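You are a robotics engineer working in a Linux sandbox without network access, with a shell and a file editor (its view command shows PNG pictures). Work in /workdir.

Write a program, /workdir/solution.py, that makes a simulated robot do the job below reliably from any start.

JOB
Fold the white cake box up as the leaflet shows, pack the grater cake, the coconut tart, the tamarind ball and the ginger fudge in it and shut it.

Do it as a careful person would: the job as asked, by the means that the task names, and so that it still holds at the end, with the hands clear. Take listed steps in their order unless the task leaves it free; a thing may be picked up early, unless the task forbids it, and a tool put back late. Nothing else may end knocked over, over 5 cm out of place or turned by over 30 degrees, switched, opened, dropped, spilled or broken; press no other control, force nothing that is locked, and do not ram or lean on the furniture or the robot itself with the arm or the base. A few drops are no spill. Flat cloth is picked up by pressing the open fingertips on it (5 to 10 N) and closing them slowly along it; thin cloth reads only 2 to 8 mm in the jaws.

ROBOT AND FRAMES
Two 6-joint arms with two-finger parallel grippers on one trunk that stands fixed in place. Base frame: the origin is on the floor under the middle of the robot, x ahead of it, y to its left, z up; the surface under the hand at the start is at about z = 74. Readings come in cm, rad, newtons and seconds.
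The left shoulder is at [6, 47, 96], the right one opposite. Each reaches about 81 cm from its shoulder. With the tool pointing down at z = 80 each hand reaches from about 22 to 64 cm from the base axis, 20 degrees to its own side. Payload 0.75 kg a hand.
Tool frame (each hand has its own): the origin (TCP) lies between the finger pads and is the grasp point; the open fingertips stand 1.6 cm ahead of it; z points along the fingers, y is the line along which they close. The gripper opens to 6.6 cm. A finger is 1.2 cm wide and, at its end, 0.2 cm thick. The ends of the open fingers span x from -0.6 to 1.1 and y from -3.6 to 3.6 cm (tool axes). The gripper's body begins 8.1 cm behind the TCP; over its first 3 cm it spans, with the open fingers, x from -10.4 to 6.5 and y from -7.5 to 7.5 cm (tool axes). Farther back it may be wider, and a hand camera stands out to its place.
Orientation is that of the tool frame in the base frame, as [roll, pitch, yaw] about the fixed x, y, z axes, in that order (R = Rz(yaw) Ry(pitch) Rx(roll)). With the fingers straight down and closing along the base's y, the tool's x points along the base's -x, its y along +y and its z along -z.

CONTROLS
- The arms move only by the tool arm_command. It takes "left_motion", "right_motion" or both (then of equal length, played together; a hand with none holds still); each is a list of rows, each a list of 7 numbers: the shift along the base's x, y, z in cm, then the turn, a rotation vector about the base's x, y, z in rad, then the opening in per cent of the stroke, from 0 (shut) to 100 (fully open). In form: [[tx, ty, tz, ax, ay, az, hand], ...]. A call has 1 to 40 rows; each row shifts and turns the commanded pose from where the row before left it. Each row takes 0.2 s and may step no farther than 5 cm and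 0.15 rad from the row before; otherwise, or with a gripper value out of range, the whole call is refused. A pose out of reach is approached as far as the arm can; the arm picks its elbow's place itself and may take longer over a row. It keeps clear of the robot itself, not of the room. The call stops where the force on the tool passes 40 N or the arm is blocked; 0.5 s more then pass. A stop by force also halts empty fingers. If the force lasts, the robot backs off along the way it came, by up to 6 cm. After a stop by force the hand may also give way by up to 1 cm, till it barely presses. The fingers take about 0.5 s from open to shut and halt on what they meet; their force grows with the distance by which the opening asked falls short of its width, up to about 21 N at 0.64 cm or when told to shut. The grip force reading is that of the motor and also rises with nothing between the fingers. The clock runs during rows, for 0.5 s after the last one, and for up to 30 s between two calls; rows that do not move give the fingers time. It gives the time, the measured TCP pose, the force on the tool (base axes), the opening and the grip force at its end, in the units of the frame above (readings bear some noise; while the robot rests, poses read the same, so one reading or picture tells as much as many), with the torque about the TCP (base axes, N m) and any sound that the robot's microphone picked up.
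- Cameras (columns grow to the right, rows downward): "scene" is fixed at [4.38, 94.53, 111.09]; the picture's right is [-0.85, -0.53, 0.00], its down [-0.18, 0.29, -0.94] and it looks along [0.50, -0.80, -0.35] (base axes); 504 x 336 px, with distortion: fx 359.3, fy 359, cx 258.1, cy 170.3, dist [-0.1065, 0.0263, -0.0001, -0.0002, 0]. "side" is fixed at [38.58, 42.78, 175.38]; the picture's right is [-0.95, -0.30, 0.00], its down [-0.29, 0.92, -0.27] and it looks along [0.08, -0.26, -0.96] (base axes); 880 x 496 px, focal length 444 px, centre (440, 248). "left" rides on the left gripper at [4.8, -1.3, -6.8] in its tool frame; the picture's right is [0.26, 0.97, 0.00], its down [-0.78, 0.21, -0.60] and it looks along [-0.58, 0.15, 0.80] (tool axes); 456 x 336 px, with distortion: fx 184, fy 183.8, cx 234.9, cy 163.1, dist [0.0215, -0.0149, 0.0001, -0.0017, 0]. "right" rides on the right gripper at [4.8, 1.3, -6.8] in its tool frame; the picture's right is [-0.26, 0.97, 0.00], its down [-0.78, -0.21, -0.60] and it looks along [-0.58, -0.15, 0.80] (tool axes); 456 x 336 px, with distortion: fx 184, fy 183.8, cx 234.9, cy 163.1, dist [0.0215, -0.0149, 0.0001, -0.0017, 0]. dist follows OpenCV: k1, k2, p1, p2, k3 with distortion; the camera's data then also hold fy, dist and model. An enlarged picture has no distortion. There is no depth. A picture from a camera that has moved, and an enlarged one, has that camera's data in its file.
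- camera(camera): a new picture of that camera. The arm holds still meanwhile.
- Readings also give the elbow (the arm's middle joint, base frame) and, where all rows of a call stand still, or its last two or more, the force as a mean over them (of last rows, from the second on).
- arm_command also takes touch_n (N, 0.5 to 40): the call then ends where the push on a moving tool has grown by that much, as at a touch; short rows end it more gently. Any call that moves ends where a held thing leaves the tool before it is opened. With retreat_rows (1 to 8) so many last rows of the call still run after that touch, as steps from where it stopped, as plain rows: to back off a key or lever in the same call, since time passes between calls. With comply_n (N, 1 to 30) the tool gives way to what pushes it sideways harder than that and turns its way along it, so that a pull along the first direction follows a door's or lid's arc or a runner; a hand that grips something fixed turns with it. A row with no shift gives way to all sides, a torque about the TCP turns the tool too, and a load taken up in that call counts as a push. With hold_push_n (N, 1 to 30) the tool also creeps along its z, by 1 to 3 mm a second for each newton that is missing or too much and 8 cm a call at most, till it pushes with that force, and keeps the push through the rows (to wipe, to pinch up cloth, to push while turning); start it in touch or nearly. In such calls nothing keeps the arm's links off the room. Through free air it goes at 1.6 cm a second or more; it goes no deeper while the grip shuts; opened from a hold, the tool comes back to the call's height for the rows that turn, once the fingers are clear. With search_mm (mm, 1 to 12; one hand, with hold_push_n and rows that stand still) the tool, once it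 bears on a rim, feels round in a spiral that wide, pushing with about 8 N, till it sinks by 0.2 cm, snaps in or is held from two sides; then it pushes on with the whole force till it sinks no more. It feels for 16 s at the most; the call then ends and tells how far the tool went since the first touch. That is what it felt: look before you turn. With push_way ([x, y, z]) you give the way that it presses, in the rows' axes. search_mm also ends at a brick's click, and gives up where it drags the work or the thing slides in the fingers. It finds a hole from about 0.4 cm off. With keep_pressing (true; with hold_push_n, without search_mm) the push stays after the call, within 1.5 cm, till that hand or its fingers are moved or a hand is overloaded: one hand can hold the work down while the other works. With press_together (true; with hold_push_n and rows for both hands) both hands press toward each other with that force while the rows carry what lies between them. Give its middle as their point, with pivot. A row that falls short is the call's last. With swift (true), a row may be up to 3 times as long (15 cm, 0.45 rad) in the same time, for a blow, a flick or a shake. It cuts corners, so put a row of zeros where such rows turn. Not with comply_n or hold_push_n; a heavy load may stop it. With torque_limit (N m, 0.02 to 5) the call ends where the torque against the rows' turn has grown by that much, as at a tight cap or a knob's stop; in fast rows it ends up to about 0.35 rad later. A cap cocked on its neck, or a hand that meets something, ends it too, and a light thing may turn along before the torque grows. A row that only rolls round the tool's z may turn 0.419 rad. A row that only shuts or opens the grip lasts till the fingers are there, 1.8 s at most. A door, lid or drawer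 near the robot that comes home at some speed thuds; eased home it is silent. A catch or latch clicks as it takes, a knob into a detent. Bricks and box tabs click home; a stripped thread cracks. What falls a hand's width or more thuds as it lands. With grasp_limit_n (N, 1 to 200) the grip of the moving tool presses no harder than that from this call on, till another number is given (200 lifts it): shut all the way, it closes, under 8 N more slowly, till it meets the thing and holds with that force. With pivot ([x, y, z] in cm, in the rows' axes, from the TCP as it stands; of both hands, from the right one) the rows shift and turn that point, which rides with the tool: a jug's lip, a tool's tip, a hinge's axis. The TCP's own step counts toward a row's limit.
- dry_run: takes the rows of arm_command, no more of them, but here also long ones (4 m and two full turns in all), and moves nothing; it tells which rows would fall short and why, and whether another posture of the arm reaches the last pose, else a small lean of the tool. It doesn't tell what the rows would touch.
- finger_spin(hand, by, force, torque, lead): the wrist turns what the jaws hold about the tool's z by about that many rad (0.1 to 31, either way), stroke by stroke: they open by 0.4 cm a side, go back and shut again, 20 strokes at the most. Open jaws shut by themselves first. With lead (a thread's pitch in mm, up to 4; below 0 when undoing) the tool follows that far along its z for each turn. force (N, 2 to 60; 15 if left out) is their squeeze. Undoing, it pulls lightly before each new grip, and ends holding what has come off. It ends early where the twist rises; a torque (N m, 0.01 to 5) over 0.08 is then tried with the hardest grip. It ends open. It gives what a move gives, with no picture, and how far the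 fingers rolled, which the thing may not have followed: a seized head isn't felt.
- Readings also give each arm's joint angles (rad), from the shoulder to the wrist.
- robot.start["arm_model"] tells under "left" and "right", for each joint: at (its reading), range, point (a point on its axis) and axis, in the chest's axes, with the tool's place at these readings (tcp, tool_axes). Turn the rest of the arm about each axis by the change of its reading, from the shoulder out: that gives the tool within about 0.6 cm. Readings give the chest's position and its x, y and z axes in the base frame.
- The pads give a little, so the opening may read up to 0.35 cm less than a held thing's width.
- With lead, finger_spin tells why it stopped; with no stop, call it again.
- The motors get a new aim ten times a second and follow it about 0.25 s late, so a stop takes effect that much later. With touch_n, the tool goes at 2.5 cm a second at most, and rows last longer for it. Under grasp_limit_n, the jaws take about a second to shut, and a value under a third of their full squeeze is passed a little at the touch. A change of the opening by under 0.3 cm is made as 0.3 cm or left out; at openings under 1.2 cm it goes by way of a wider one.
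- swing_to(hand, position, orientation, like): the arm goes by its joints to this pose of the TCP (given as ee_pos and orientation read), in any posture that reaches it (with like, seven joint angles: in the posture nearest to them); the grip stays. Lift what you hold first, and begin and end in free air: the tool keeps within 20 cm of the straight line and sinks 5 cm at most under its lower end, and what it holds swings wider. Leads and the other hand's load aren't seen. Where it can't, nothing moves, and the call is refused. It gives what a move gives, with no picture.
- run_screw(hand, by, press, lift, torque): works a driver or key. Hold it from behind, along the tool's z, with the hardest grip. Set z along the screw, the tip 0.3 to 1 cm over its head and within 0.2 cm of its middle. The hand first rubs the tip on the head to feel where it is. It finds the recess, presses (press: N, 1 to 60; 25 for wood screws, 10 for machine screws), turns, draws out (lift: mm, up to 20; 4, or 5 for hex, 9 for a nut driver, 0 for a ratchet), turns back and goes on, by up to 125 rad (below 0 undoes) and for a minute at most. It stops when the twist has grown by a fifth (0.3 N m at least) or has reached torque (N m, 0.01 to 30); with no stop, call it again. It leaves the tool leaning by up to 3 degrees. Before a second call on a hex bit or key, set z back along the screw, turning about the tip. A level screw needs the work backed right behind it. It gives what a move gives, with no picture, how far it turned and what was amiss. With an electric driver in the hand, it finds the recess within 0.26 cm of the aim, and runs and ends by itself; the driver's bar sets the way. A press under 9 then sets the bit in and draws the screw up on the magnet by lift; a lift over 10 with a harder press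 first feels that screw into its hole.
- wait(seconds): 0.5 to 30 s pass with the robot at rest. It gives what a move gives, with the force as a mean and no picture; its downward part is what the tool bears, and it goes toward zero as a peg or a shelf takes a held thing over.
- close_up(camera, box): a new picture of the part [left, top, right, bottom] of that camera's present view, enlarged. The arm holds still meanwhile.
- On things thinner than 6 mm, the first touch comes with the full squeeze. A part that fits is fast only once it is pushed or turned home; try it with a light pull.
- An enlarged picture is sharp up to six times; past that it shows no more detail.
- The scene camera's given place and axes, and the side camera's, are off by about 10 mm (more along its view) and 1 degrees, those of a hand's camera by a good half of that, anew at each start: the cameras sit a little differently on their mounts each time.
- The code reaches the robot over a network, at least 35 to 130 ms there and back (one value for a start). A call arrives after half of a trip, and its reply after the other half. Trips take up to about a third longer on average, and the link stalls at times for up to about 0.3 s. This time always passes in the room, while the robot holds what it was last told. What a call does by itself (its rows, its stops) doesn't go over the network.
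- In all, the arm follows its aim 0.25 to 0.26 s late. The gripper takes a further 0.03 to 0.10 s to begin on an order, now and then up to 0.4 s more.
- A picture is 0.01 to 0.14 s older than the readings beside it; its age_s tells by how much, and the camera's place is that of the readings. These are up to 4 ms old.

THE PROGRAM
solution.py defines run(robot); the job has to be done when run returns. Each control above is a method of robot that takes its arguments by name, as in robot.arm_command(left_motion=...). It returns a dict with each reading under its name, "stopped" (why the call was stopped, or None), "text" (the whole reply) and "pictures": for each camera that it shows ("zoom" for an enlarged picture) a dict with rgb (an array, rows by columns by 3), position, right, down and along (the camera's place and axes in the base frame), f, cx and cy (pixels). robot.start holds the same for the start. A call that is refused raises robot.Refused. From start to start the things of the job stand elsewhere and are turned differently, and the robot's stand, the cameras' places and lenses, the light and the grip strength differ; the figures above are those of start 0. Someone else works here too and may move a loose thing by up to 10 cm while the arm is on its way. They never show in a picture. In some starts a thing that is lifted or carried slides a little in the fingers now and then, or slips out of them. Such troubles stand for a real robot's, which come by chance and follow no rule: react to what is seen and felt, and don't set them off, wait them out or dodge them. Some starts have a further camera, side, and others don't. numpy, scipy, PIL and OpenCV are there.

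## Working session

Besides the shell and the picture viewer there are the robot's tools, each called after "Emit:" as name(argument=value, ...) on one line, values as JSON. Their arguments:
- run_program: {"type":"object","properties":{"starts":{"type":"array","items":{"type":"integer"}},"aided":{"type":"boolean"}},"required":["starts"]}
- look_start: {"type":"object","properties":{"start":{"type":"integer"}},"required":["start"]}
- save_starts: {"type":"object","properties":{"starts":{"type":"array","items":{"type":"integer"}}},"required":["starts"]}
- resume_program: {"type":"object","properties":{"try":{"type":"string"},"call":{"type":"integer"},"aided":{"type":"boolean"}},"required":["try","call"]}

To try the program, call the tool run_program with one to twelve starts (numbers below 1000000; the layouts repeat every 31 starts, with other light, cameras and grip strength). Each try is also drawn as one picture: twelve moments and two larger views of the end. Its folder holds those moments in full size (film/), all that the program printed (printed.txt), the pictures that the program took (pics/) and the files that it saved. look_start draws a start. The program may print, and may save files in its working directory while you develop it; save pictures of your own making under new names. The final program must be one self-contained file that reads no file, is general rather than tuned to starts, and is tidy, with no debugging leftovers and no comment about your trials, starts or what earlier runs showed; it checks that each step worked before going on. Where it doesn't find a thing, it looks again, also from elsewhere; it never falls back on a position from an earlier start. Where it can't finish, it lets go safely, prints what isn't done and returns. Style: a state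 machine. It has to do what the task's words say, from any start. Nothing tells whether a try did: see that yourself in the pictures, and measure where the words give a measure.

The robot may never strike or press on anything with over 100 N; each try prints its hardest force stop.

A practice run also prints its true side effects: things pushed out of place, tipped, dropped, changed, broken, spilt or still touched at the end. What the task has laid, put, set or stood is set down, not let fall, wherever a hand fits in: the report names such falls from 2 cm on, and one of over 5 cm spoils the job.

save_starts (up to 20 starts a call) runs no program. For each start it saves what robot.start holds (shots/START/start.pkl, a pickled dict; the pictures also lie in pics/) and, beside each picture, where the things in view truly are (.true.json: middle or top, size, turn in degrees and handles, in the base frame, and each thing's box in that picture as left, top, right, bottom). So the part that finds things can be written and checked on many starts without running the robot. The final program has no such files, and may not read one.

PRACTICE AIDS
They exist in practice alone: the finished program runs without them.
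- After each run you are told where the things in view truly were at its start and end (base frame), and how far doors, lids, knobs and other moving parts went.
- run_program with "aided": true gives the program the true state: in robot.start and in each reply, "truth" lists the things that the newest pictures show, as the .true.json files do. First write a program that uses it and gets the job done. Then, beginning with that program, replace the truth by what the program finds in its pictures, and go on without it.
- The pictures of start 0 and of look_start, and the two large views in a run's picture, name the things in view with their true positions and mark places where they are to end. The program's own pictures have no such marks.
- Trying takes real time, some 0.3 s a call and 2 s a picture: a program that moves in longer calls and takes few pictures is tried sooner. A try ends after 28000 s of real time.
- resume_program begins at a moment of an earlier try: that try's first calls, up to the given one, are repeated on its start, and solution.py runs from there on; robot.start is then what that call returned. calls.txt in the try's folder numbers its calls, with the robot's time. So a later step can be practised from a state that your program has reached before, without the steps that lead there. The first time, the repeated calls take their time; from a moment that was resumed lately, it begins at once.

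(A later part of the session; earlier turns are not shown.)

```bash
cd /workdir && wc -l src/*.py && cat mk.sh && cat exp/mix.py exp/all.py && cat src/machine.py
```

```text
  126 src/bench.py
   97 src/box.py
  293 src/core.py
  530 src/job.py
  242 src/machine.py
  127 src/room.py
  341 src/sight.py
  217 src/ways.py
 1973 total
#!/bin/bash
# mk.sh script.py [run call]
cd /workdir && { cat src/core.py src/box.py src/sight.py src/room.py src/ways.py src/bench.py src/job.py src/machine.py exp/dbg2.py "$1"; 
if [ -n "$2" ]; then python3 -c "
import pickle,glob
print('STATE=%r'%pickle.load(open(glob.glob('runs/$2*/states.pkl')[0],'rb'))[$3])"; fi; } > solution.py && python3 -m py_compile solution.py
NOSIDE=lambda robot:int(abs(robot.start['left_ee_pos'][0])*100+.5)%3>0
def script(j):
    print(' cams',[v.name for v in j.fixed]); j.run()
def script(j):
    j.run()


# ---------------------------------------------------------------- the state machine

class Machine(Job):
    """decide() names the state that serves the first goal not yet met; a setback leads to recover() and a new decision."""
    PATIENCE = {'place_blank': 26, 'carry': 16, 'move_tray': 8, 'take_front': 8, 'lift_lid': 8}
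    STIRRED = {'lift_lid': [{'lid': (10, 10)}], 'take_front': [{'lid': (12, 8), 'inner wall': (10, 10)}],
               'soften_back': [{'lid': (8, 8), 'back wall': (6, 8)}], 'lift_front': FRONTS, 'roll_front': FRONTS, 'seat_front': FRONTS,
               'raise_back': LIDS + [{'lid': (8, 8), 'back wall': (6, 8)}], 'shut': LIDS}

    # ------------------------------------------------------------ where things should stand

    def stand(self, phase):
        """Where the box is within reach of both hands for a phase of the work."""
        edge, shoulder = self.room.corner[0], self.right.kin.shoulder
        if phase == 'flat':
            return self.box.stood(max(np.clip(self.room.leaflet_at(22) - 18.5, 39.5, 42.5), edge + 9.5), 22.5, 8)
        if phase == 'front':
            return self.box.stood(max(39, edge + 9), 20, -12)
        x = max({'packing': 35, 'shutting': 36}.get(phase, 37.5), edge + 6)
        y = shoulder[1] + np.sqrt((62.3 if phase == 'packing' else 65.5) ** 2 - (x - shoulder[0]) ** 2)
        if phase == 'packing':
            return self.box.stood(x, y, -15)
        if phase == 'shutting':
            stands = [self.box.stood(x, y + shift, -12) for shift in range(14)]
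            return next((box for box in stands if self.gap([box], *(self.home or self.tray)) > .5), stands[-1])
        lid = min(43.2, self.room.leaflet_at(35) - 19) if phase == 'right lid wing' else 45
        return self.box.stood(x, y, -np.degrees(np.arcsin((lid - x) / 24)))

    @staticmethod
    def gap(boxes, place, yaw, front=8.8):
        """How far a tray at a place is from boxes that reach so far to the front."""
        points = np.array([box.at(x, y) for box in boxes for x in np.linspace(-8.3, 8.3, 5) for y in np.linspace(-front, 8, 6)])
        return (np.abs((points - place) @ yawed(yaw)) - TRAY / 2)[:, :2].max(1).min()

    def tray_goal(self):
        """The nearest place at which the tray is on the table, within reach and out of the way."""
        here, yaw = self.tray
        flat, packing = [self.stand('flat'), self.stand('front')], [self.stand('packing')]

        def cost(place):
            gap = min(self.gap(flat, place, yaw, 20), self.gap(packing, place, yaw))
            reach = np.linalg.norm((place - self.right.kin.shoulder)[:2])
            return max(0, 2 - gap) + max(0, reach - 60) + 2 * max(0, 8 - self.room.inside(place)) + .1 * np.linalg.norm(place - here)
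        best = min((np.array([x, y, TABLE]) for x in range(42, 62, 2) for y in np.arange(-24, 0, 1.5)), key=cost)
        return best if cost(here) > cost(best) + 1 else None

    def draws(self, box, goal):
        """Worthwhile draws (spot, whereto): an end straight to its place or, if the blank lies far askew, a swing by an ear or an end."""
        def possible(spot, to):
            way = np.array([box.at(*spot), to])
            reach = np.linalg.norm((way - self.left.kin.shoulder)[:, :2], axis=1)
            return self.room.inside(way) > 0 and 23 < reach.min() and reach.max() < 72 and self.room.off_leaflet(way) > 4
        ends, ears = [(0, -16.5), (0, 31.8)], list(product((-10.6, 10.6), (-11.3, 11.1)))
        direct = [(spot, goal.at(*spot)) for spot in ends]
        if abs(wrapped(goal.yaw - box.yaw)) < 45 and all(possible(*draw) for draw in direct):
            return [(spot, to) for spot, to in direct if np.linalg.norm(to - box.at(*spot)) > 1.5] or direct
        swings = ((spot, box.at(*spot) + np.r_[polar(heading, length), 0])
                  for spot, heading, length in product(ends + ears, range(0, 360, 30), (7, 16)))
        return [(spot, to) for spot, to in swings if possible(spot, to) and np.linalg.norm((to - self.left.kin.shoulder)[:2]) < 63]

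    def next_draw(self):
        """The first of the three draws that bring the flat blank nearest to its stand, past all that is in the way."""
        goal = self.stand('flat')

        def cramp(box):
            rim = box.origin + RIM @ box.axes[:, :2].T
            return max(0, 2.5 - self.room.off_leaflet(rim), 15 - rim[:, 0].min(), 8 - self.room.inside(box.at(*MIDDLE_OF_BLANK)),
                       13 - np.linalg.norm(rim - self.tray[0], axis=1).min())

        def cost(box):
            off = min(.5 * np.linalg.norm(box.origin - goal.origin), 6) + .4 * abs(wrapped(box.yaw - goal.yaw))
            return off + 4 * max(0, cramp(box) - allowed)
        allowed = cramp(goal) + .4 * max(0, self.tries['place_blank'] - 10)
        plans = [(0, self.box, None)]
        for _ in range(3):
            ahead = [(spent, box.drawn(*draw), first or draw) for spent, box, first in plans for draw in self.draws(box, goal)]
            plans = sorted(((.6 * spent + cost(box), box, first) for spent, box, first in ahead), key=lambda plan: plan[0])[:14] or plans
        if not plans[0][2]:
            raise Setback('the blank is out of reach')
        return plans[0][2]

    def place_blank(self):
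        self.draw_blank(*self.next_draw())

    def astray(self, phase, cm, degrees):
        goal = self.stand(phase)
        return np.linalg.norm(goal.origin - self.box.origin) > cm or abs(wrapped(goal.yaw - self.box.yaw)) > degrees

    def unfolded(self, names, good, enough):
        """The first of some panels that has not yet stood well; after two tries, less will do."""
        for name in names:
            if self.box.folds[name] >= (good if self.tries[name] < 2 else enough):
                self.done.add(name)
        return next((name for name in names if name not in self.done), None)

    # ------------------------------------------------------------ deciding

    def decide(self):
        for stage in (self.get_ready, self.fold_sides, self.fold_front, self.fold_lid, self.fill, self.finish):
            step = stage()
            if step:
                return step

    def get_ready(self):
        if 'found' not in self.done:
            return self.find_blank,
        if self.lost:
            return self.find_again,
        if 'left learnt' not in self.done:
            return self.learn_left,
        if not self.tray:
            return self.survey,
        if 'tray placed' not in self.done:
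            goal = self.tray_goal()
            if goal is not None and self.tries['move_tray'] < 3:
                return self.move_tray, goal
            self.done.add('tray placed')

    def fold_sides(self):
        side, ear = self.unfolded(SIDES, 85.5, 83), self.unfolded(BACK_EARS, 83, 76)
        if not side and not ear and 'back softened' in self.done:
            return self.holding_front and (self.release_front,)
        if self.holding_front:
            return (self.raise_side, side) if side else (self.turn_ear, ear) if ear else (self.soften_back,)
        if self.astray('flat', 2.2, 6):
            return self.place_blank,
        if 'right learnt' not in self.done:
            return self.learn_right,
        return (self.lift_lid,) if self.box.folds['lid'] < 9 else (self.take_front,)

    def fold_front(self):
        if 'front seated' in self.done:
            return None
        if self.rolled:
            return self.seat_front,
        ear = self.unfolded(FRONT_EARS, 83, 76)
        if self.astray('front', 3.5, 10):
            return self.carry, self.stand('front')
        if ear:
            return self.turn_front_ear, ear
        return (self.lift_front,) if self.box.folds['front wall'] < 30 else (self.roll_front,)

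    def fold_lid(self):
        wing, flap = self.unfolded(WINGS, 90, 87), self.unfolded(['lid flap'], 45, 40)
        if wing:
            outward = (self.box.at(0, 24) - self.stand(wing).at(0, 24))[0] * (1 if wing == 'right lid wing' else -1)
            if self.astray(wing, 2.5, 12) or outward > 1.2:
                return self.carry, self.stand(wing)
            return self.raise_wing, wing
        if flap or 'back raised' not in self.done:
            if self.astray('left lid wing', 3.5, 15):
                return self.carry, self.stand('left lid wing')
            return (self.raise_flap, flap) if flap else (self.raise_back,)

    def fill(self):
        if 'packed' in self.done:
            return None
        name = next((name for name in SPOTS if name not in self.done), None)
        if not name:
            return self.check_packing,
        if self.astray('packing', 1.5, 8):
            return self.carry, self.stand('packing')
        return (self.pack if name in self.sweets else self.seek), name

    def finish(self):
        if self.box.closure < CLOSED:
            return (self.carry, self.stand('shutting')) if self.astray('shutting', 2, 8) else (self.shut,)
        if self.home and np.linalg.norm(self.tray[0] - self.home[0]) > 2:
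            return self.move_tray, self.home[0]

    # ------------------------------------------------------------ setbacks

    def let_go_of_all(self):
        for hand in self.hands:
            if not (hand is self.right and self.holding_front):
                with suppress(Setback):
                    if self.box and hand.tip[2] < TABLE + self.headroom:
                        hand.let_go(min(max(hand.width + 1.5, 3), STROKE), 5)
                with suppress(Setback):
                    self.withdraw(hand)

    def recover(self, outcomes):
        """Let go, and see how things stand now."""
        self.let_go_of_all()
        self.lifted &= self.holding_front
        if self.box:
            self.expect(slide=1.5, turn=5, bend=3)
            try:
                self.look(self.left, outcomes=outcomes)
            except Setback:
                self.lost = outcomes

    def find_again(self):
        """Look for the box from elsewhere and all round its old place, with less trust in what was known of it."""
        self.grasp, self.lifted = None, False
        self.let_go_of_all()
        spot = self.box.at(*CHANCE.uniform(-6, 6, 2))
        self.watch(self.left, spot, 30, lambda pose, q: -pose[1][2, 2] + .2 * CHANCE.random())
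        views, known = [self.photo(name) for name in ['left'] + [view.name for view in self.fixed]], self.box.level()
        _, shift, turn = self.tracker.search(views, known, 30, 60, 2)
        for box in (known.stood(*(known.origin + shift)[:2], known.yaw + turn), known):
            self.expect(box, slide=3, turn=10, bend=6)
            if self.tracker.update(views, self.lost):
                self.look()
                self.lost = None
                return

    def step(self, state, *arguments):
        """Run one state; False if it has been tried too often."""
        names = [name for name in arguments if isinstance(name, str)]
        key = names[0] if names and state != self.seek else state.__name__
        self.tries[key] += 1
        if self.tries[key] > self.PATIENCE.get(key, 6):
            return False
        try:
            state(*arguments)
            self.failed.clear()
        except Setback as setback:
            self.failed[self.variant] += 1
            print('%s: %s' % (' '.join([state.__name__] + names), setback))
            self.recover(self.STIRRED.get(state.__name__, [{name: (45, 35) for name in names if name in PANELS}]))
        return True

    def run(self):
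        step = self.decide()
        while step and self.step(*step):
            step = self.decide()
        self.grasp = None
        self.let_go_of_all()
        if step:
            goals = {'the box is not folded': 'back raised' in self.done, 'the sweets are not all packed': 'packed' in self.done,
                     'the lid is not shut': 'packed' in self.done and self.box.closure >= CLOSED}
            undone = [text for text, met in goals.items() if not met] or ['the tray is not back in its place']
            print('Gave up at %s: %s.' % (step[0].__name__, ', '.join(undone)))
        else:
            print('The box is folded, packed and shut.')


def run(robot):
    Machine(robot).run()
```

```bash
cd /workdir && cat src/job.py
```

```text
# ---------------------------------------------------------------- the job

SIDES = ('right side', 'left side')
BACK_EARS, FRONT_EARS = ('left back ear', 'right back ear'), ('right front ear', 'left front ear')
WINGS = ('right lid wing', 'left lid wing')
CLOSED = 174

# How the front and the lid may stand after a step: name -> (angle, doubt)
ROLLED = {'front wall': (89.5, 1.5), 'wall top': (78, 5), 'inner wall': (101, 5)}
FRONTS = [ROLLED] + [{name: (angle, 9) for name, angle in zip(FRONT, angles)}
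                     for angles in ((2, 5, 9), (47, 5, 8), (42, 38, 12), (15, 52, 12), (50, 58, 42))]
SHUT = {'back wall': (88, 2), 'lid': (94, 3), 'lid flap': (85, 2)}
AJAR = {'back wall': (86, 3), 'lid': (80, 4), 'lid flap': (88, 8)}
LIDS = [SHUT, AJAR] + [{'back wall': (wall, 9), 'lid': (lid, 9), 'lid flap': (55, 9)} for wall, lid in ((35, 12), (48, 32), (50, 55))]


class Job(Bench):
    """The states of the job. Each one ends with a look, so that what follows rests on what has really come about."""

    def __init__(self, robot):
        super().__init__(robot)
        self.done, self.tries, self.lost = set(), Counter(), None
        self.tray, self.home, self.sweets, self.grasp = None, None, {}, None

    # ------------------------------------------------------------ getting ready

    def find_blank(self):
        views, self.first = self.first, None
        if not views:
            self.withdraw(self.right)
            for y in (18, 36):
                self.left.fly((np.array([40., y + 8 * CHANCE.random(), 104]), yawed(CHANCE.uniform(-30, 30)) @ HANGING, STROKE), 28)
                views = (views or []) + [self.photo('left')]
            views += [self.photo(view.name) for view in self.fixed]
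        if self.tracker.find_blank(views) and self.tracker.share > .72:
            self.room.find_leaflet(views)
            self.room.find_table(views)
            if self.room.foot is not None:
                self.done.add('found')

    def calibrate(self, hand, spots):
        """Learn the errors of an arm's joints from pictures of the blank in unlike postures."""
        used = [hand.q]
        for x, y, distance in spots:
            def worth(pose, q):
                return min(np.linalg.norm((q - other) * [1, 1, 1, 1, 1, .4]) for other in used) - .25 * np.abs(q - hand.q).max()
            if self.watch(hand, self.box.at(x, y), distance, worth):
                used.append(hand.q)
                self.tracker.expect(slide=.05, turn=.1, bend=0)
                view = self.photo(hand.name)
                if not self.tracker.update([view]):
                    self.look(hand)
                elif not self.tray:
                    self.room.find_table([view])

    def learn_left(self):
        self.withdraw(self.right)
        self.look()
        self.calibrate(self.left, ((0, 6, 24), (0, -8, 17), (0, 22, 17), (0, 2, 15), (0, 12, 20), (0, -4, 22)))
        self.done.add('left learnt')

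    def learn_right(self):
        self.withdraw(self.left)
        self.calibrate(self.right, ((0, -12, 26), (0, -12, 17), (0, -8, 21), (0, -15, 15), (0, -10, 18)))
        self.withdraw(self.right)
        self.done.add('right learnt')

    def draw_blank(self, spot, goal):
        """Draw the flat blank over the table by a spot on one of its small panels."""
        def way(box, *variant):
            return slide_way(box.at(*spot, CARD), goal + CARD * UP, *variant)
        poses, _ = self.approach(self.left, way, self.presses(self.left, self.box.at(*spot)))
        self.slide(self.left, poses, 5)
        self.expect(self.box.drawn(spot, goal), slide=1.5, turn=4)
        self.look()

    def lift_lid(self):
        """Bend the lid up a little, so that pressing on it will raise the front of the blank."""
        left, length = self.left, DEPTH['lid'] + DEPTH['lid flap']
        self.withdraw(left)
        self.hold_down(self.right, 'inner wall', 0, -16.5, 13)
        poses, _ = self.approach(left, lid_way, swayed((0, -10, 10), .01))
        cut = Section(*self.box.crease('lid'))
        left.reach(poses[1])
        left.press(3, 6)
        left.push([(left.p + cut.axes @ [2.3, 0, 0], None, None, 12)], 1.5)
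        angles = (0, 4, 9, 16, 25, 35, 47, 58)
        for a, b in zip(angles, angles[1:]):
            step = cut.place(polar(b, length)) - cut.place(polar(a, length))
            left.push([(left.p + step, None, None, 5)], 4, cut.point - cut.place(polar((a + b) / 2)))
        left.move([(left.p + cut.axes @ [-6, 0, -4], None, None, 5), (left.p + cut.axes @ [-10, 0, -3], None, None)])
        self.expect(slide=.6, turn=2, folds={'lid': (14, 10), 'lid flap': (2, 5)})
        self.withdraw(self.right)
        self.look()

    def take_front(self):
        """Press the lid down so that the front rises, and take its edge with the right hand."""
        left, right = self.left, self.right
        self.hold_down(left, 'lid', 0, 25, 5)
        self.lifted, rise = True, self.box.folds['lid']
        tipped = self.box.folded({'lid': 0}).tipped('lid', rise * .35)
        self.expect(tipped, slide=.5, folds={'lid': (rise * .55, 4), 'back wall': (-2, 3)})
        self.look()
        poses, _ = self.approach(right, front_way, swayed())
        right.reach(poses[1], .3)
        right.reach(poses[2], .3)
        right.move(poses[3:4])
        self.busy = {right}
        left.shift(10 * UP)
        self.expect(self.box.level(), slide=.6, turn=2, folds={'lid': (10, 5), 'front wall': (5, 5), 'wall top': (11, 8), 'inner wall': (18, 10)})
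        if right.width < .1:
            raise Setback('the front edge was missed')
        self.look()
        self.grasp = self.box.axes.T @ (right.tip - self.box.origin)

    holding_front = property(lambda self: self.right in self.busy and .08 < self.right.width < 1.2 and self.grasp is not None)

    def front_at(self, box, rows, lean=0.):
        """The right hand's pose that holds the front edge of a box."""
        R = spin(box.axes[:, 0] * np.radians(lean)) @ self.right.R
        return box.at(*self.grasp) - TIP * R[:, 2], R, None, rows

    def ramp(self):
        """Raise the front of the blank till the edges of the sides stand clear of the table."""
        flat = self.box.level().folded({'lid': 0, 'back wall': 0})
        ramp = flat.tipped('lid', 17)
        self.right.move([self.front_at(ramp, 9)])
        self.lifted = True
        self.expect(ramp, slide=1, turn=2, folds={'lid': (16, 5), 'back wall': (0, 4), 'wall top': (6, 5), 'inner wall': (21, 5)}, bend=3)
        self.look()

    def turn_up(self, name, alongs, top):
        """Catch a panel's raised edge between the left fingers, roll it up and press it over so far that it springs back upright."""
        left, right = self.left, self.right

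        def flat(box):
            return box.level().folded({'lid': 0, 'back wall': 0})

        def way(box, *variant):
            return catch_way(box, flat(box), name, top, *variant)
        variants = {(along, sway, end, flip): .02 * k + abs(sway) * .002 + abs(sway - end) * .003 + abs(end) * .001
                    for k, along in enumerate(alongs) for sway, flip in swayed() if sway > -30 for end in {sway, 0}}
        poses, _ = self.approach(left, way, variants)
        left.move(poses[1:2])
        left.reach(poses[2])
        left.move(poses[3:4])
        if left.width < .1:
            raise Setback('the %s was missed' % name)
        down = flat(self.box)
        self.move({left: [(*poses[4][:3], 10)], **({right: [self.front_at(down, 10)]} if self.lifted else {})})
        self.lifted = False
        left.push(poses[5:8], 4)
        left.move(poses[8:10])
        if poses[11:]:
            left.press(8, 5)
            left.push(poses[10:12], 8)
            left.push(poses[11:13], 9)
            left.push(poses[13:14] + [stay(6)], 11, keep_pressing=True)
            self.call('wait', seconds=8)
        left.move(poses[14:] or poses[10:])
        ears = {ear: (-16, 11) for ear in PANELS if PANELS[ear][0] == name}
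        held = {'wall top': (12, 5), 'inner wall': (32, 5), **ears} if name in SIDES else {}
        self.expect(down, slide=.7, turn=2, bend=2, folds={name: (.6 * top - 3, 28), 'lid': (8, 6), 'back wall': (0, 3), **held})
        self.look()

    def raise_side(self, name):
        if self.box.folds[name] < 35:
            self.ramp()
        self.turn_up(name, (-2, -.5), 170)

    def turn_ear(self, name):
        left = self.left

        def way(box, *variant):
            return ear_way(box, name, 163, *variant)
        variants = {(sway, end, flip): (abs(sway) + abs(sway - end) + abs(end)) * .002
                    for sway, end, flip in product((0, 15, -15), (0, 15, -15), (False, True))}
        poses, _ = self.approach(left, way, variants)
        left.reach(poses[1], .25)
        left.move(poses[2:3])
        if left.width < .1:
            raise Setback('the %s was missed' % name)
        left.move(poses[3:13] + [stay(8)])
        left.move(poses[13:])
        left.shift(-.7 * UP, rows=3)
        left.let_go(3, 8)
        self.expect(slide=.5, turn=2, bend=2, folds={name: (80, 28)})
        self.look()

    def soften_back(self):
        """Bend the back crease once, since a fresh one is stiffer than the lid's and would not rise before it."""
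        left, right = self.left, self.right
        self.hold_down(left, 'back wall', 0, 12.4, 10, {(self.box.yaw - 90 + turn, lean, flip): abs(turn) * .003 + abs(lean - 20) * .003
                                                        for turn in (0, -20, 20) for lean in (12, 20, 28) for flip in (False, True)})
        flat = self.box
        arc = [self.front_at(flat.tipped('back wall', angle), 2, angle / 6) for angle in np.linspace(0, 48, 8)]
        arc = [pose for pose in arc if right.kin.margin(right.kin.posture(*pose[:2]), *pose[:2]) > 0]
        right.move(arc[1:] + [stay(5)])
        right.move(arc[-2::-1])
        left.shift(10 * UP)
        self.busy.discard(left)
        self.done.add('back softened')
        self.expect(slide=.7, turn=2, bend=3, folds={'back wall': (8, 7), 'lid': (8, 6)})
        self.look()

    def release_front(self):
        self.right.let_go(4, 5)
        self.grasp = None
        self.withdraw(self.right)
        self.expect(slide=.5, turn=2, folds={'wall top': (6, 6), 'inner wall': (12, 10)})
        self.look()

    # ------------------------------------------------------------ the front

    def carry(self, goal):
        """Slide the box to a new stand by its left side."""
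        left = self.left
        self.withdraw(self.right)

        def way(box, *variant):
            return carry_way(box, goal, *variant)
        variants = {(along, sway, flip): abs(along - 3) * .01 + abs(sway) * .003 for along in (3, 0) for sway, flip in swayed(SWAYS[:5])}
        poses, _ = self.approach(left, way, variants)
        left.reach(poses[1], .3)
        left.move(poses[2:])
        left.reach(poses[3], .3)
        left.let_go(3.5, 8)
        self.expect(self.box.stood(*goal.origin[:2], goal.yaw), slide=1, turn=4, bend=2)
        self.look()

    def stand_off(self):
        """Bring the left hand over the lid, where it leaves the front to the right hand."""
        self.busy.discard(self.left)
        self.left.fly((self.box.at(0, 14, self.headroom + 7), self.left.R, STROKE), self.headroom)

    def turn_front_ear(self, name):
        """Turn an ear in while the right hand keeps the front wall flat under it."""
        side, yaw = np.sign(PANELS[name][3][1][0]), self.box.yaw
        self.stand_off()
        variants = {(yaw + 88 - 12 * side + turn, lean, flip): abs(turn) * .003 + abs(lean - 38) * .01 + .05 * flip
                    for turn in (0, -15, 15) for lean in (32, 38, 44) for flip in (False, True)}
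        self.hold_down(self.right, 'front wall', -5.7 if side > 0 else 6.7, -12.8, 8, variants)
        self.turn_ear(name)
        self.stand_off()
        self.busy.discard(self.right)
        self.right.shift(8 * UP)

    def lift_front(self):
        """Scoop up the flat front with the right hand while the left one holds the base."""
        right = self.right
        self.withdraw(right)
        self.hold_down(self.left, 'base', 0, 4.5, 12, self.presses(self.left, self.box.at(0, 4.5), leans=(10, 20, 28)))
        poses, _ = self.approach(right, scoop_way, swayed())
        right.reach(poses[1], .3)
        right.press(3, 6)
        right.push([(right.p + self.box.axes @ [0, 2.4, 0], None, None, 10)], 1.5)
        right.move(poses[2:-2] + [stay(8)])
        right.move(poses[-2:])
        self.busy.clear()
        self.left.shift(12 * UP)
        self.withdraw(right)
        self.expect(slide=.5, turn=2, bend=4, folds={'front wall': (45, 12)})
        self.look()

    def roll_front(self):
        """Raise the front wall, roll its top and the inner wall over the ears and click the tabs home."""
        left = self.left
        self.withdraw(self.right)
        poses, variant = self.approach(left, roll_way, swayed(SWAYS[:5]))
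        left.reach(poses[1], .3)
        left.move(poses[2:5])
        left.push(poses[5:], 4)
        self.busy, cut = {left}, Section(*self.box.crease('front wall'), *variant)
        left.move(hand_over_way(cut, cut.where(left, MIDDLE)))
        self.expect(self.box.stood(*self.box.at(0, 1.9)[:2], self.box.yaw), slide=1, turn=3,
                    folds={'front wall': (78, 10), 'wall top': (66, 8), 'inner wall': (28, 12)})
        self.look()
        if self.box.folds['front wall'] < 60:
            raise Setback('the front wall fell back')
        cut = Section(*self.box.crease('front wall'), *variant)
        poses = tuck_way(cut, cut.where(left, INNER)[0])
        for part in (poses[:4], poses[4:5], poses[5:7], poses[7:]):
            left.move(part)
        left.reach(poses[-1], .4)
        self.clicks = 0
        for _ in range(3):
            left.move(rock_way(cut, (0, 11)))
            if left.width < .55:
                raise Setback('the inner wall slipped away')
            left.push(rock_way(cut, (0, -14)), 6)
            if self.clicks >= 2:
                break
        left.move([(None, None, 3.5, 3), (left.p + 8 * UP, None, None, 3)])
        self.busy.clear()
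        self.expect(slide=.7, turn=2, bend=3)
        self.look(outcomes=[ROLLED] if self.clicks >= 2 else FRONTS)

    def seat_front(self):
        """Press on the rolled wall's top, so that its tabs sit fully in their slots."""
        for x in (0, 4.5, -4.5):
            self.hold_down(self.left, 'wall top', x, -13.95, 15, {(self.box.yaw - 90, 0, flip): 0 for flip in (False, True)})
            self.lift_off(self.left)
            if self.clicks >= 2:
                break
        self.look(outcomes=[ROLLED] if self.clicks >= 2 else FRONTS)
        if self.rolled:
            self.settled = {'wall top': (86, 1), 'inner wall': (93, 1), **dict.fromkeys(FRONT[:1] + FRONT_EARS + SIDES, (89.7, .3))}
            self.done.add('front seated')

    rolled = property(lambda self: self.box.folds['front wall'] > 82 and sum(self.box.folds[name] for name in FRONT) > 250)

    # ------------------------------------------------------------ the lid

    def hold_box(self):
        if self.right not in self.busy:
            self.stand_off()
            self.hold_down(self.right, 'base', 0, -2, 11)

    def raise_wing(self, name):
        self.hold_box()
        self.turn_up(name, (24, 22), 174)

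    def raise_flap(self, name):
        """Fold the flap up, but not for good: its spring against the front wall is what will hold the lid shut."""
        self.hold_box()
        self.turn_up(name, (0, -3, 3), 122)

    def stand_wall(self):
        """Raise the back wall by the lid with the left hand; gives the variant of its way."""
        left = self.left

        def way(box, *variant):
            return wall_way(box, *variant) + lower_way(box, *variant)
        poses, variant = self.approach(left, way, swayed((0, -8, 8, -15, 15, -25, 25), .005))
        left.move(poses[1:2])
        left.reach(poses[2], .3)
        left.move(poses[3:10])
        self.busy.add(left)
        self.expect(slide=.6, turn=2, folds={'back wall': (87, 8), 'lid': (max(30, self.box.folds['lid']), 10)})
        self.peer()
        return variant

    def raise_back(self):
        self.hold_box()
        poses = wall_way(self.box, *self.stand_wall())
        if self.box.folds['back wall'] > 78:
            self.done.add('back raised')
        self.left.move(poses[-2:4:-1] + [above(poses[0], 3)])
        self.busy.clear()
        self.lift_off(self.right)
        self.expect(slide=.6, turn=2, folds={'back wall': (36, 4), 'lid': (10, 4)})
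        self.look()

    def shut(self):
        """Bring the lid down with the left hand while the right one stops the box and tucks the flap in."""
        left, right = self.left, self.right
        variants = {(turn, lean, flip): abs(turn) * .03 + abs(lean - 48) * .01 + .1 * flip
                    for turn in (0, -8, 8) for lean in (48, 42, 54) for flip in (False, True)}
        self.withdraw(left)
        tucks, stop = self.approach(right, stop_way, variants)
        right.move(tucks[1:2])
        right.reach(tucks[2], .3)
        variant = self.stand_wall()
        left.move(lower_way(self.box, *variant)[:4])
        self.expect(slide=.6, turn=2, folds={'back wall': (88, 2), 'lid': (max(61, self.box.folds['lid']), 6), 'lid flap': (60, 6)})
        self.peer()
        if self.box.folds['back wall'] < 78 or self.box.closure < 138:
            raise Setback('the lid did not come down as it should')
        for _ in range(3):
            self.tuck_flap(lower_way(self.box, *variant), stop_way(self.box, *stop))
            if self.box.closure > CLOSED:
                break
        left.shift(self.box.axes @ [0, 8, 10])
        self.busy.clear()
        self.withdraw(right)
        self.expect(slide=.6, turn=2)
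        self.look(outcomes=LIDS)

    def tuck_flap(self, lowers, tucks):
        """Turn the flap of the half open lid in over the front wall, and press the lid home."""
        left, right = self.left, self.right
        right.move(tucks[3:5])
        right.move(tucks[5:9])
        self.move({left: lowers[4:], right: tucks[9:11]})
        right.move(tucks[11:])
        left.press(12, 12)
        self.expect(slide=.6, turn=2)
        self.peer(outcomes=(SHUT, AJAR))

    # ------------------------------------------------------------ tray and sweets

    def glance(self, view=None):
        """Note the sweets that the right hand's camera shows well; gives those and the picture."""
        view = view or self.photo('right')
        if not self.tray:
            self.room.find_table([view])
        found = find_sweets(view, self.room, TABLE + .35)
        self.sweets.update(found)
        return found, view

    def hover(self, spot, distance, jitter):
        right = self.right
        self.withdraw(self.left)
        spot = spot + np.r_[CHANCE.uniform(-jitter, jitter, 2), 0]
        self.watch(right, spot, distance,
                   lambda pose, q: -pose[1][2, 2] - .1 * np.abs(q - right.q).max() + .04 * jitter * CHANCE.random())

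    def spot_tray(self, sweets, view):
        views = [view] + [self.photo(view.name) for view in self.fixed]
        near, yaw, turn = (*self.tray, 36) if self.tray else (np.median([place for place, _ in sweets.values()], axis=0), 0, 90)
        *tray, fit = find_tray(views, near, yaw, 12, turn)
        if fit < .25:
            raise Setback('the tray was not found')
        self.tray = tray

    def survey(self):
        self.hover(self.tray[0] if self.tray else np.array([50, -7, TABLE]), 27, 3)
        sweets, view = self.glance()
        if not self.tray and len(sweets) < 3:
            raise Setback('the sweets were not found')
        self.spot_tray(sweets, view)

    def move_tray(self, goal):
        """Slide the tray by a fingertip set in its middle."""
        right = self.right

        def way(_, *variant):
            return slide_way(self.tray[0] + TRAY_FLOOR * UP, goal + TRAY_FLOOR * UP, *variant)
        self.withdraw(self.left)
        poses, _ = self.approach(right, way, self.presses(right, self.tray[0]), lambda: self.spot_tray(*self.glance()))
        self.home = self.home or self.tray
        self.slide(right, poses, 8)
        self.tray, self.sweets = (goal, self.tray[1]), {}
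        self.survey()
        self.withdraw(right)

    def seek(self, name):
        """Look for a sweet on the tray, in the box, between the two and round about."""
        for share, jitter in ((0, 2), (1, 2), (.5, 3), (0, 12), (1, 12), (.5, 18)):
            self.hover(self.tray[0] + share * (self.box.origin - self.tray[0]), 27, jitter)
            if name in self.glance()[0]:
                return

    def crowding(self, name, pose):
        """By how much the open fingers round a sweet lack room beside the others and the box's walls."""
        p, R, opening = pose
        tips = p + np.outer([-.5, .5], R[:, 1] * opening)
        walls = np.abs(np.abs((tips - self.box.origin) @ self.box.axes)[:, :2].max(1) - 8.3)
        others = [np.linalg.norm((tips - place)[:, :2], axis=1) - 2.4 for other, (place, _) in self.sweets.items() if other != name]
        return max(0, 1.2 - np.min([walls] + others))

    def pack(self, name):
        right = self.right

        def way(box, *variant):
            return pack_way(box, name, *self.sweets[name], *variant)

        def look():
            if name not in self.glance()[0]:
                del self.sweets[name]
                raise Setback('the %s is not where it was' % name)

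        def cost(heading, turn, lean, flip):
            pick = way(self.box, heading, turn, lean, flip)[2]
            return (lean + abs(turn)) * .004 + abs(heading - 50) * .0005 + .2 * self.crowding(name, pick) + .08 * (pick[2] - 5.6)
        self.withdraw(self.left)
        variants = {variant: cost(*variant) for variant in product(range(-70, 171, 30), (0, -12), (0, 10, 16, 21, 26), (False, True))}
        poses, variant = self.approach(right, way, variants, look)
        right.reach(poses[1], .25)
        self.glance()
        if self.tries[name] < 4 and np.linalg.norm(way(self.box, *variant)[1][0] - poses[1][0]) > 1.1:
            raise Setback('the %s has been moved' % name)
        right.move([(*poses[2], 4)])
        if right.p[2] > poses[2][0][2] + 1.3:
            raise Setback('the fingers came down on something')
        right.grip(0, 6, grasp_limit_n=3)
        right.grip(0, 3, grasp_limit_n=5)
        try:
            self.bring(name, lambda box: way(box, *variant))
        except Setback:
            del self.sweets[name]
            if right.width > 1.2:
                right.move([above((right.p, None, 0), max(0, poses[3][0][2] - right.p[2])), poses[3], (*poses[2][:2], 0)], laden=True)
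            raise

    def bring(self, name, way):
        """Take the sweet in the right hand to its spot in the box, and set it down."""
        right = self.right

        def carry(poses):
            right.move(poses, laden=True)
            if right.width < 1.2:
                raise Setback('the %s is not in the hand' % name)
        carry(way(self.box)[3:5])
        self.look()
        poses = way(self.box)
        if right.kin.follow(right.q, poses[4:])[1] < -.05:
            raise Setback('the box is out of reach')
        carry(poses[4:6])
        carry([(*poses[6], 4)])
        right.grip(right.width + .9, 5)
        right.shift(9 * UP)
        self.sweets[name] = self.box.at(*SPOTS[name], CARD), 0
        self.done.add(name)

    def overhang(self, name):
        """How far a sweet reaches toward the box's walls past the room that the lid's wings and flap need."""
        place, yaw = self.sweets[name]
        x, y, _ = ((SWEETS[name][0] @ yawed(yaw).T + place - self.box.origin) @ self.box.axes).T
        return max(np.abs(x).max() - 7.1, -7.1 - y.min(), y.max() - 8.6)

    def check_packing(self):
        """See that each sweet lies well inside the box, measured in a picture that shows both."""
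        self.sweets, overhangs = {}, {}
        for jitter in (0, 4, 4):
            if len(overhangs) < len(SPOTS):
                self.hover(self.box.origin, 23, jitter)
                found, _ = self.glance(self.look(self.right)[-1])
                overhangs.update({name: self.overhang(name) for name in found})
        for name in SPOTS:
            if name not in self.sweets:
                self.seek(name)
            if name not in self.sweets:
                print('The %s was set down in the box, but shows neither there nor elsewhere.' % name)
            elif overhangs.get(name, self.overhang(name) - 1) > .7 * (self.tries['check_packing'] - 1):
                self.done.discard(name)
        if self.done >= set(SPOTS):
            self.done.add('packed')
```

```bash
cd /workdir && cat src/bench.py && grep -n "def find_sweets" -B42 -A48 src/sight.py
```

```text
# ---------------------------------------------------------------- looking and reaching

class Bench(Rig):
    """The robot with its eyes on the box, and the moves that many steps share."""
    GAZE = unit([-.36, 0, .93])

    def __init__(self, robot):
        super().__init__(robot)
        self.tracker = Tracker({hand.name: hand.kin for hand in self.hands})
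        self.first = [self.view(name, picture) for name, picture in robot.start['pictures'].items()]
        self.fixed = [view for view in self.first if view.joints is None]
        self.busy, self.lifted, self.settled = set(), False, {}
        self.variant, self.failed = None, Counter()

    box = property(lambda self: self.tracker.box)
    headroom = property(lambda self: max(self.box.corners()[:, 2].max() - TABLE + 4, 9))

    def view(self, name, picture):
        hand = next((hand for hand in self.hands if hand.name == name), None)
        return self.tracker.aim(View(name, picture, hand.joints, hand in getattr(self, 'busy', ())) if hand else View(name, picture))

    def photo(self, name):
        return self.view(name, self.call('camera', camera=name)['pictures'][name])

    def close_ups(self, points):
        """Enlarged pictures from the fixed cameras of the space round some points."""
        views = []
        for view in self.fixed:
            pixels = self.tracker.aim(view).project(points[:, None] + np.r_[np.eye(3), -np.eye(3)] * 4).reshape(-1, 2)
            low, high = np.clip(pixels.min(0), 0, view.size - 40), np.clip(pixels.max(0), 40, view.size)
            reply = self.call('close_up', camera=view.name, box=[int(x) for x in (*low, *np.maximum(high, low + 40))])
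            views.append(self.view(view.name, reply['pictures']['zoom']))
        return views

    def expect(self, box=None, folds=(), **doubts):
        self.tracker.expect(box, lift=1.5 * self.lifted, folds={**self.settled, **dict(folds)}, **doubts)

    def look(self, *hands, outcomes=({},)):
        """Bring the estimate of the box up to date; by default every hand that is near it takes a picture."""
        self.expect()
        corners = np.concatenate([self.box.folded({name: folds[name][0] for name in folds}).corners() for folds in outcomes])
        hands = hands or [hand for hand in self.hands if np.linalg.norm(corners - hand.p, axis=1).min() < 25]
        views = self.close_ups(corners) + [self.photo(hand.name) for hand in hands]
        if not self.tracker.update(views, outcomes):
            raise Setback('the box is not where it was')
        return views

    def peer(self, **options):
        """A look past hands that may hide the box; if they do, the expectation stands."""
        with suppress(Setback):
            self.look(**options)

    def viewpoints(self, hand, target, distance):
        """Poses, with their joints, from which a hand's camera looks at a target."""
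        other = self.right if hand is self.left else self.left
        for lean, heading, roll in product((5, 22, 40), range(0, 360, 40), range(0, 360, 40)):
            R = yawed(heading) @ spin([0, -np.radians(lean), 0]) @ yawed(roll - heading) @ HANGING
            p = target - distance * R @ self.GAZE
            q = hand.kin.posture(p, R)
            apart = min(np.linalg.norm((p - k * R[:, 2] - other.p + k * other.R[:, 2])[:2]) for k in (0, 15))
            if hand.kin.margin(q, p, R) > .2 and abs(q[3]) < 1.4 and abs(q[5]) < 2.2 and p[2] > TABLE + 10 and apart > 20:
                yield (p, R, STROKE), q

    def watch(self, hand, target, distance, worth):
        """Fly to the viewpoint of a target that is worth most."""
        choices = list(self.viewpoints(hand, target, distance))
        if not choices:
            return False
        hand.fly(max(choices, key=lambda choice: worth(*choice))[0], self.headroom)
        return True

    def withdraw(self, hand):
        """Take a hand up and out of the other one's way."""
        self.busy.discard(hand)
        place = np.array([36., -18., 96.] if hand is self.right else [34., 36., 98.])
        place[2] = max(place[2], TABLE + self.headroom) if self.box else 100
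        hand.fly((place, HANGING, STROKE), self.headroom if self.box else 26)

    def approach(self, hand, way, variants, look=None):
        """Choose the best variant of way(box, ...), fly to its start, and lay it out anew on a look from there."""
        variants = {variant: cost + .1 * (self.failed[variant] > 1) for variant, cost in variants.items()}
        for _ in range(3):
            score, self.variant = hand.kin.best(partial(way, self.box), variants)
            if score < -.35:
                raise Setback('no way for the %s arm' % hand.name)
            start = way(self.box, *self.variant)[0]
            hand.fly(start, self.headroom)
            (look or self.look)()
            poses = way(self.box, *self.variant)
            if np.linalg.norm(poses[0][0] - start[0]) < 2.5:
                hand.reach(poses[0], .6)
                return poses, self.variant
        raise Setback('the box keeps moving')

    @staticmethod
    def presses(hand, spot, headings=(0, -40, 40, -80, 80), leans=(0, 10, 20, 28, 35, 42)):
        """Variants (heading, lean, flip) for pressing on a spot, leaning about the way from the shoulder."""
        d = spot - hand.kin.shoulder
        return {(np.degrees(np.arctan2(d[1], d[0])) + turn, lean, flip): lean * .002 + abs(turn) * .0003
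                for turn in headings for lean in leans for flip in (False, True)}

    def hold_down(self, hand, panel, x, y, force, variants=None):
        """Press on a panel with shut fingertips, and keep pressing."""
        def way(box, *variant):
            return press_way(box.at(x, y, CARD, panel), *variant)
        poses, _ = self.approach(hand, way, variants or self.presses(hand, self.box.at(x, y)))
        hand.reach(poses[1], .3)
        hand.press(force, 8 + int(4 * (poses[2][0][2] - TABLE - TIP)), keep_pressing=True)
        self.busy.add(hand)

    def lift_off(self, hand, height=9):
        self.busy.discard(hand)
        hand.shift(height * UP)

    def slide(self, hand, poses, force):
        """Set the fingertips on a flat thing and slide it over the table."""
        hand.reach(poses[1], .4)
        hand.press(force, 6)
        p, R = poses[2][:2]
        for _ in range(3):
            rest = np.linalg.norm((p - hand.p)[:2])
            if rest > .4:
                hand.push([(np.r_[p[:2], hand.p[2]], R, None, int(rest / 1.2) + 2)], force)
        hand.shift(9 * UP)
```

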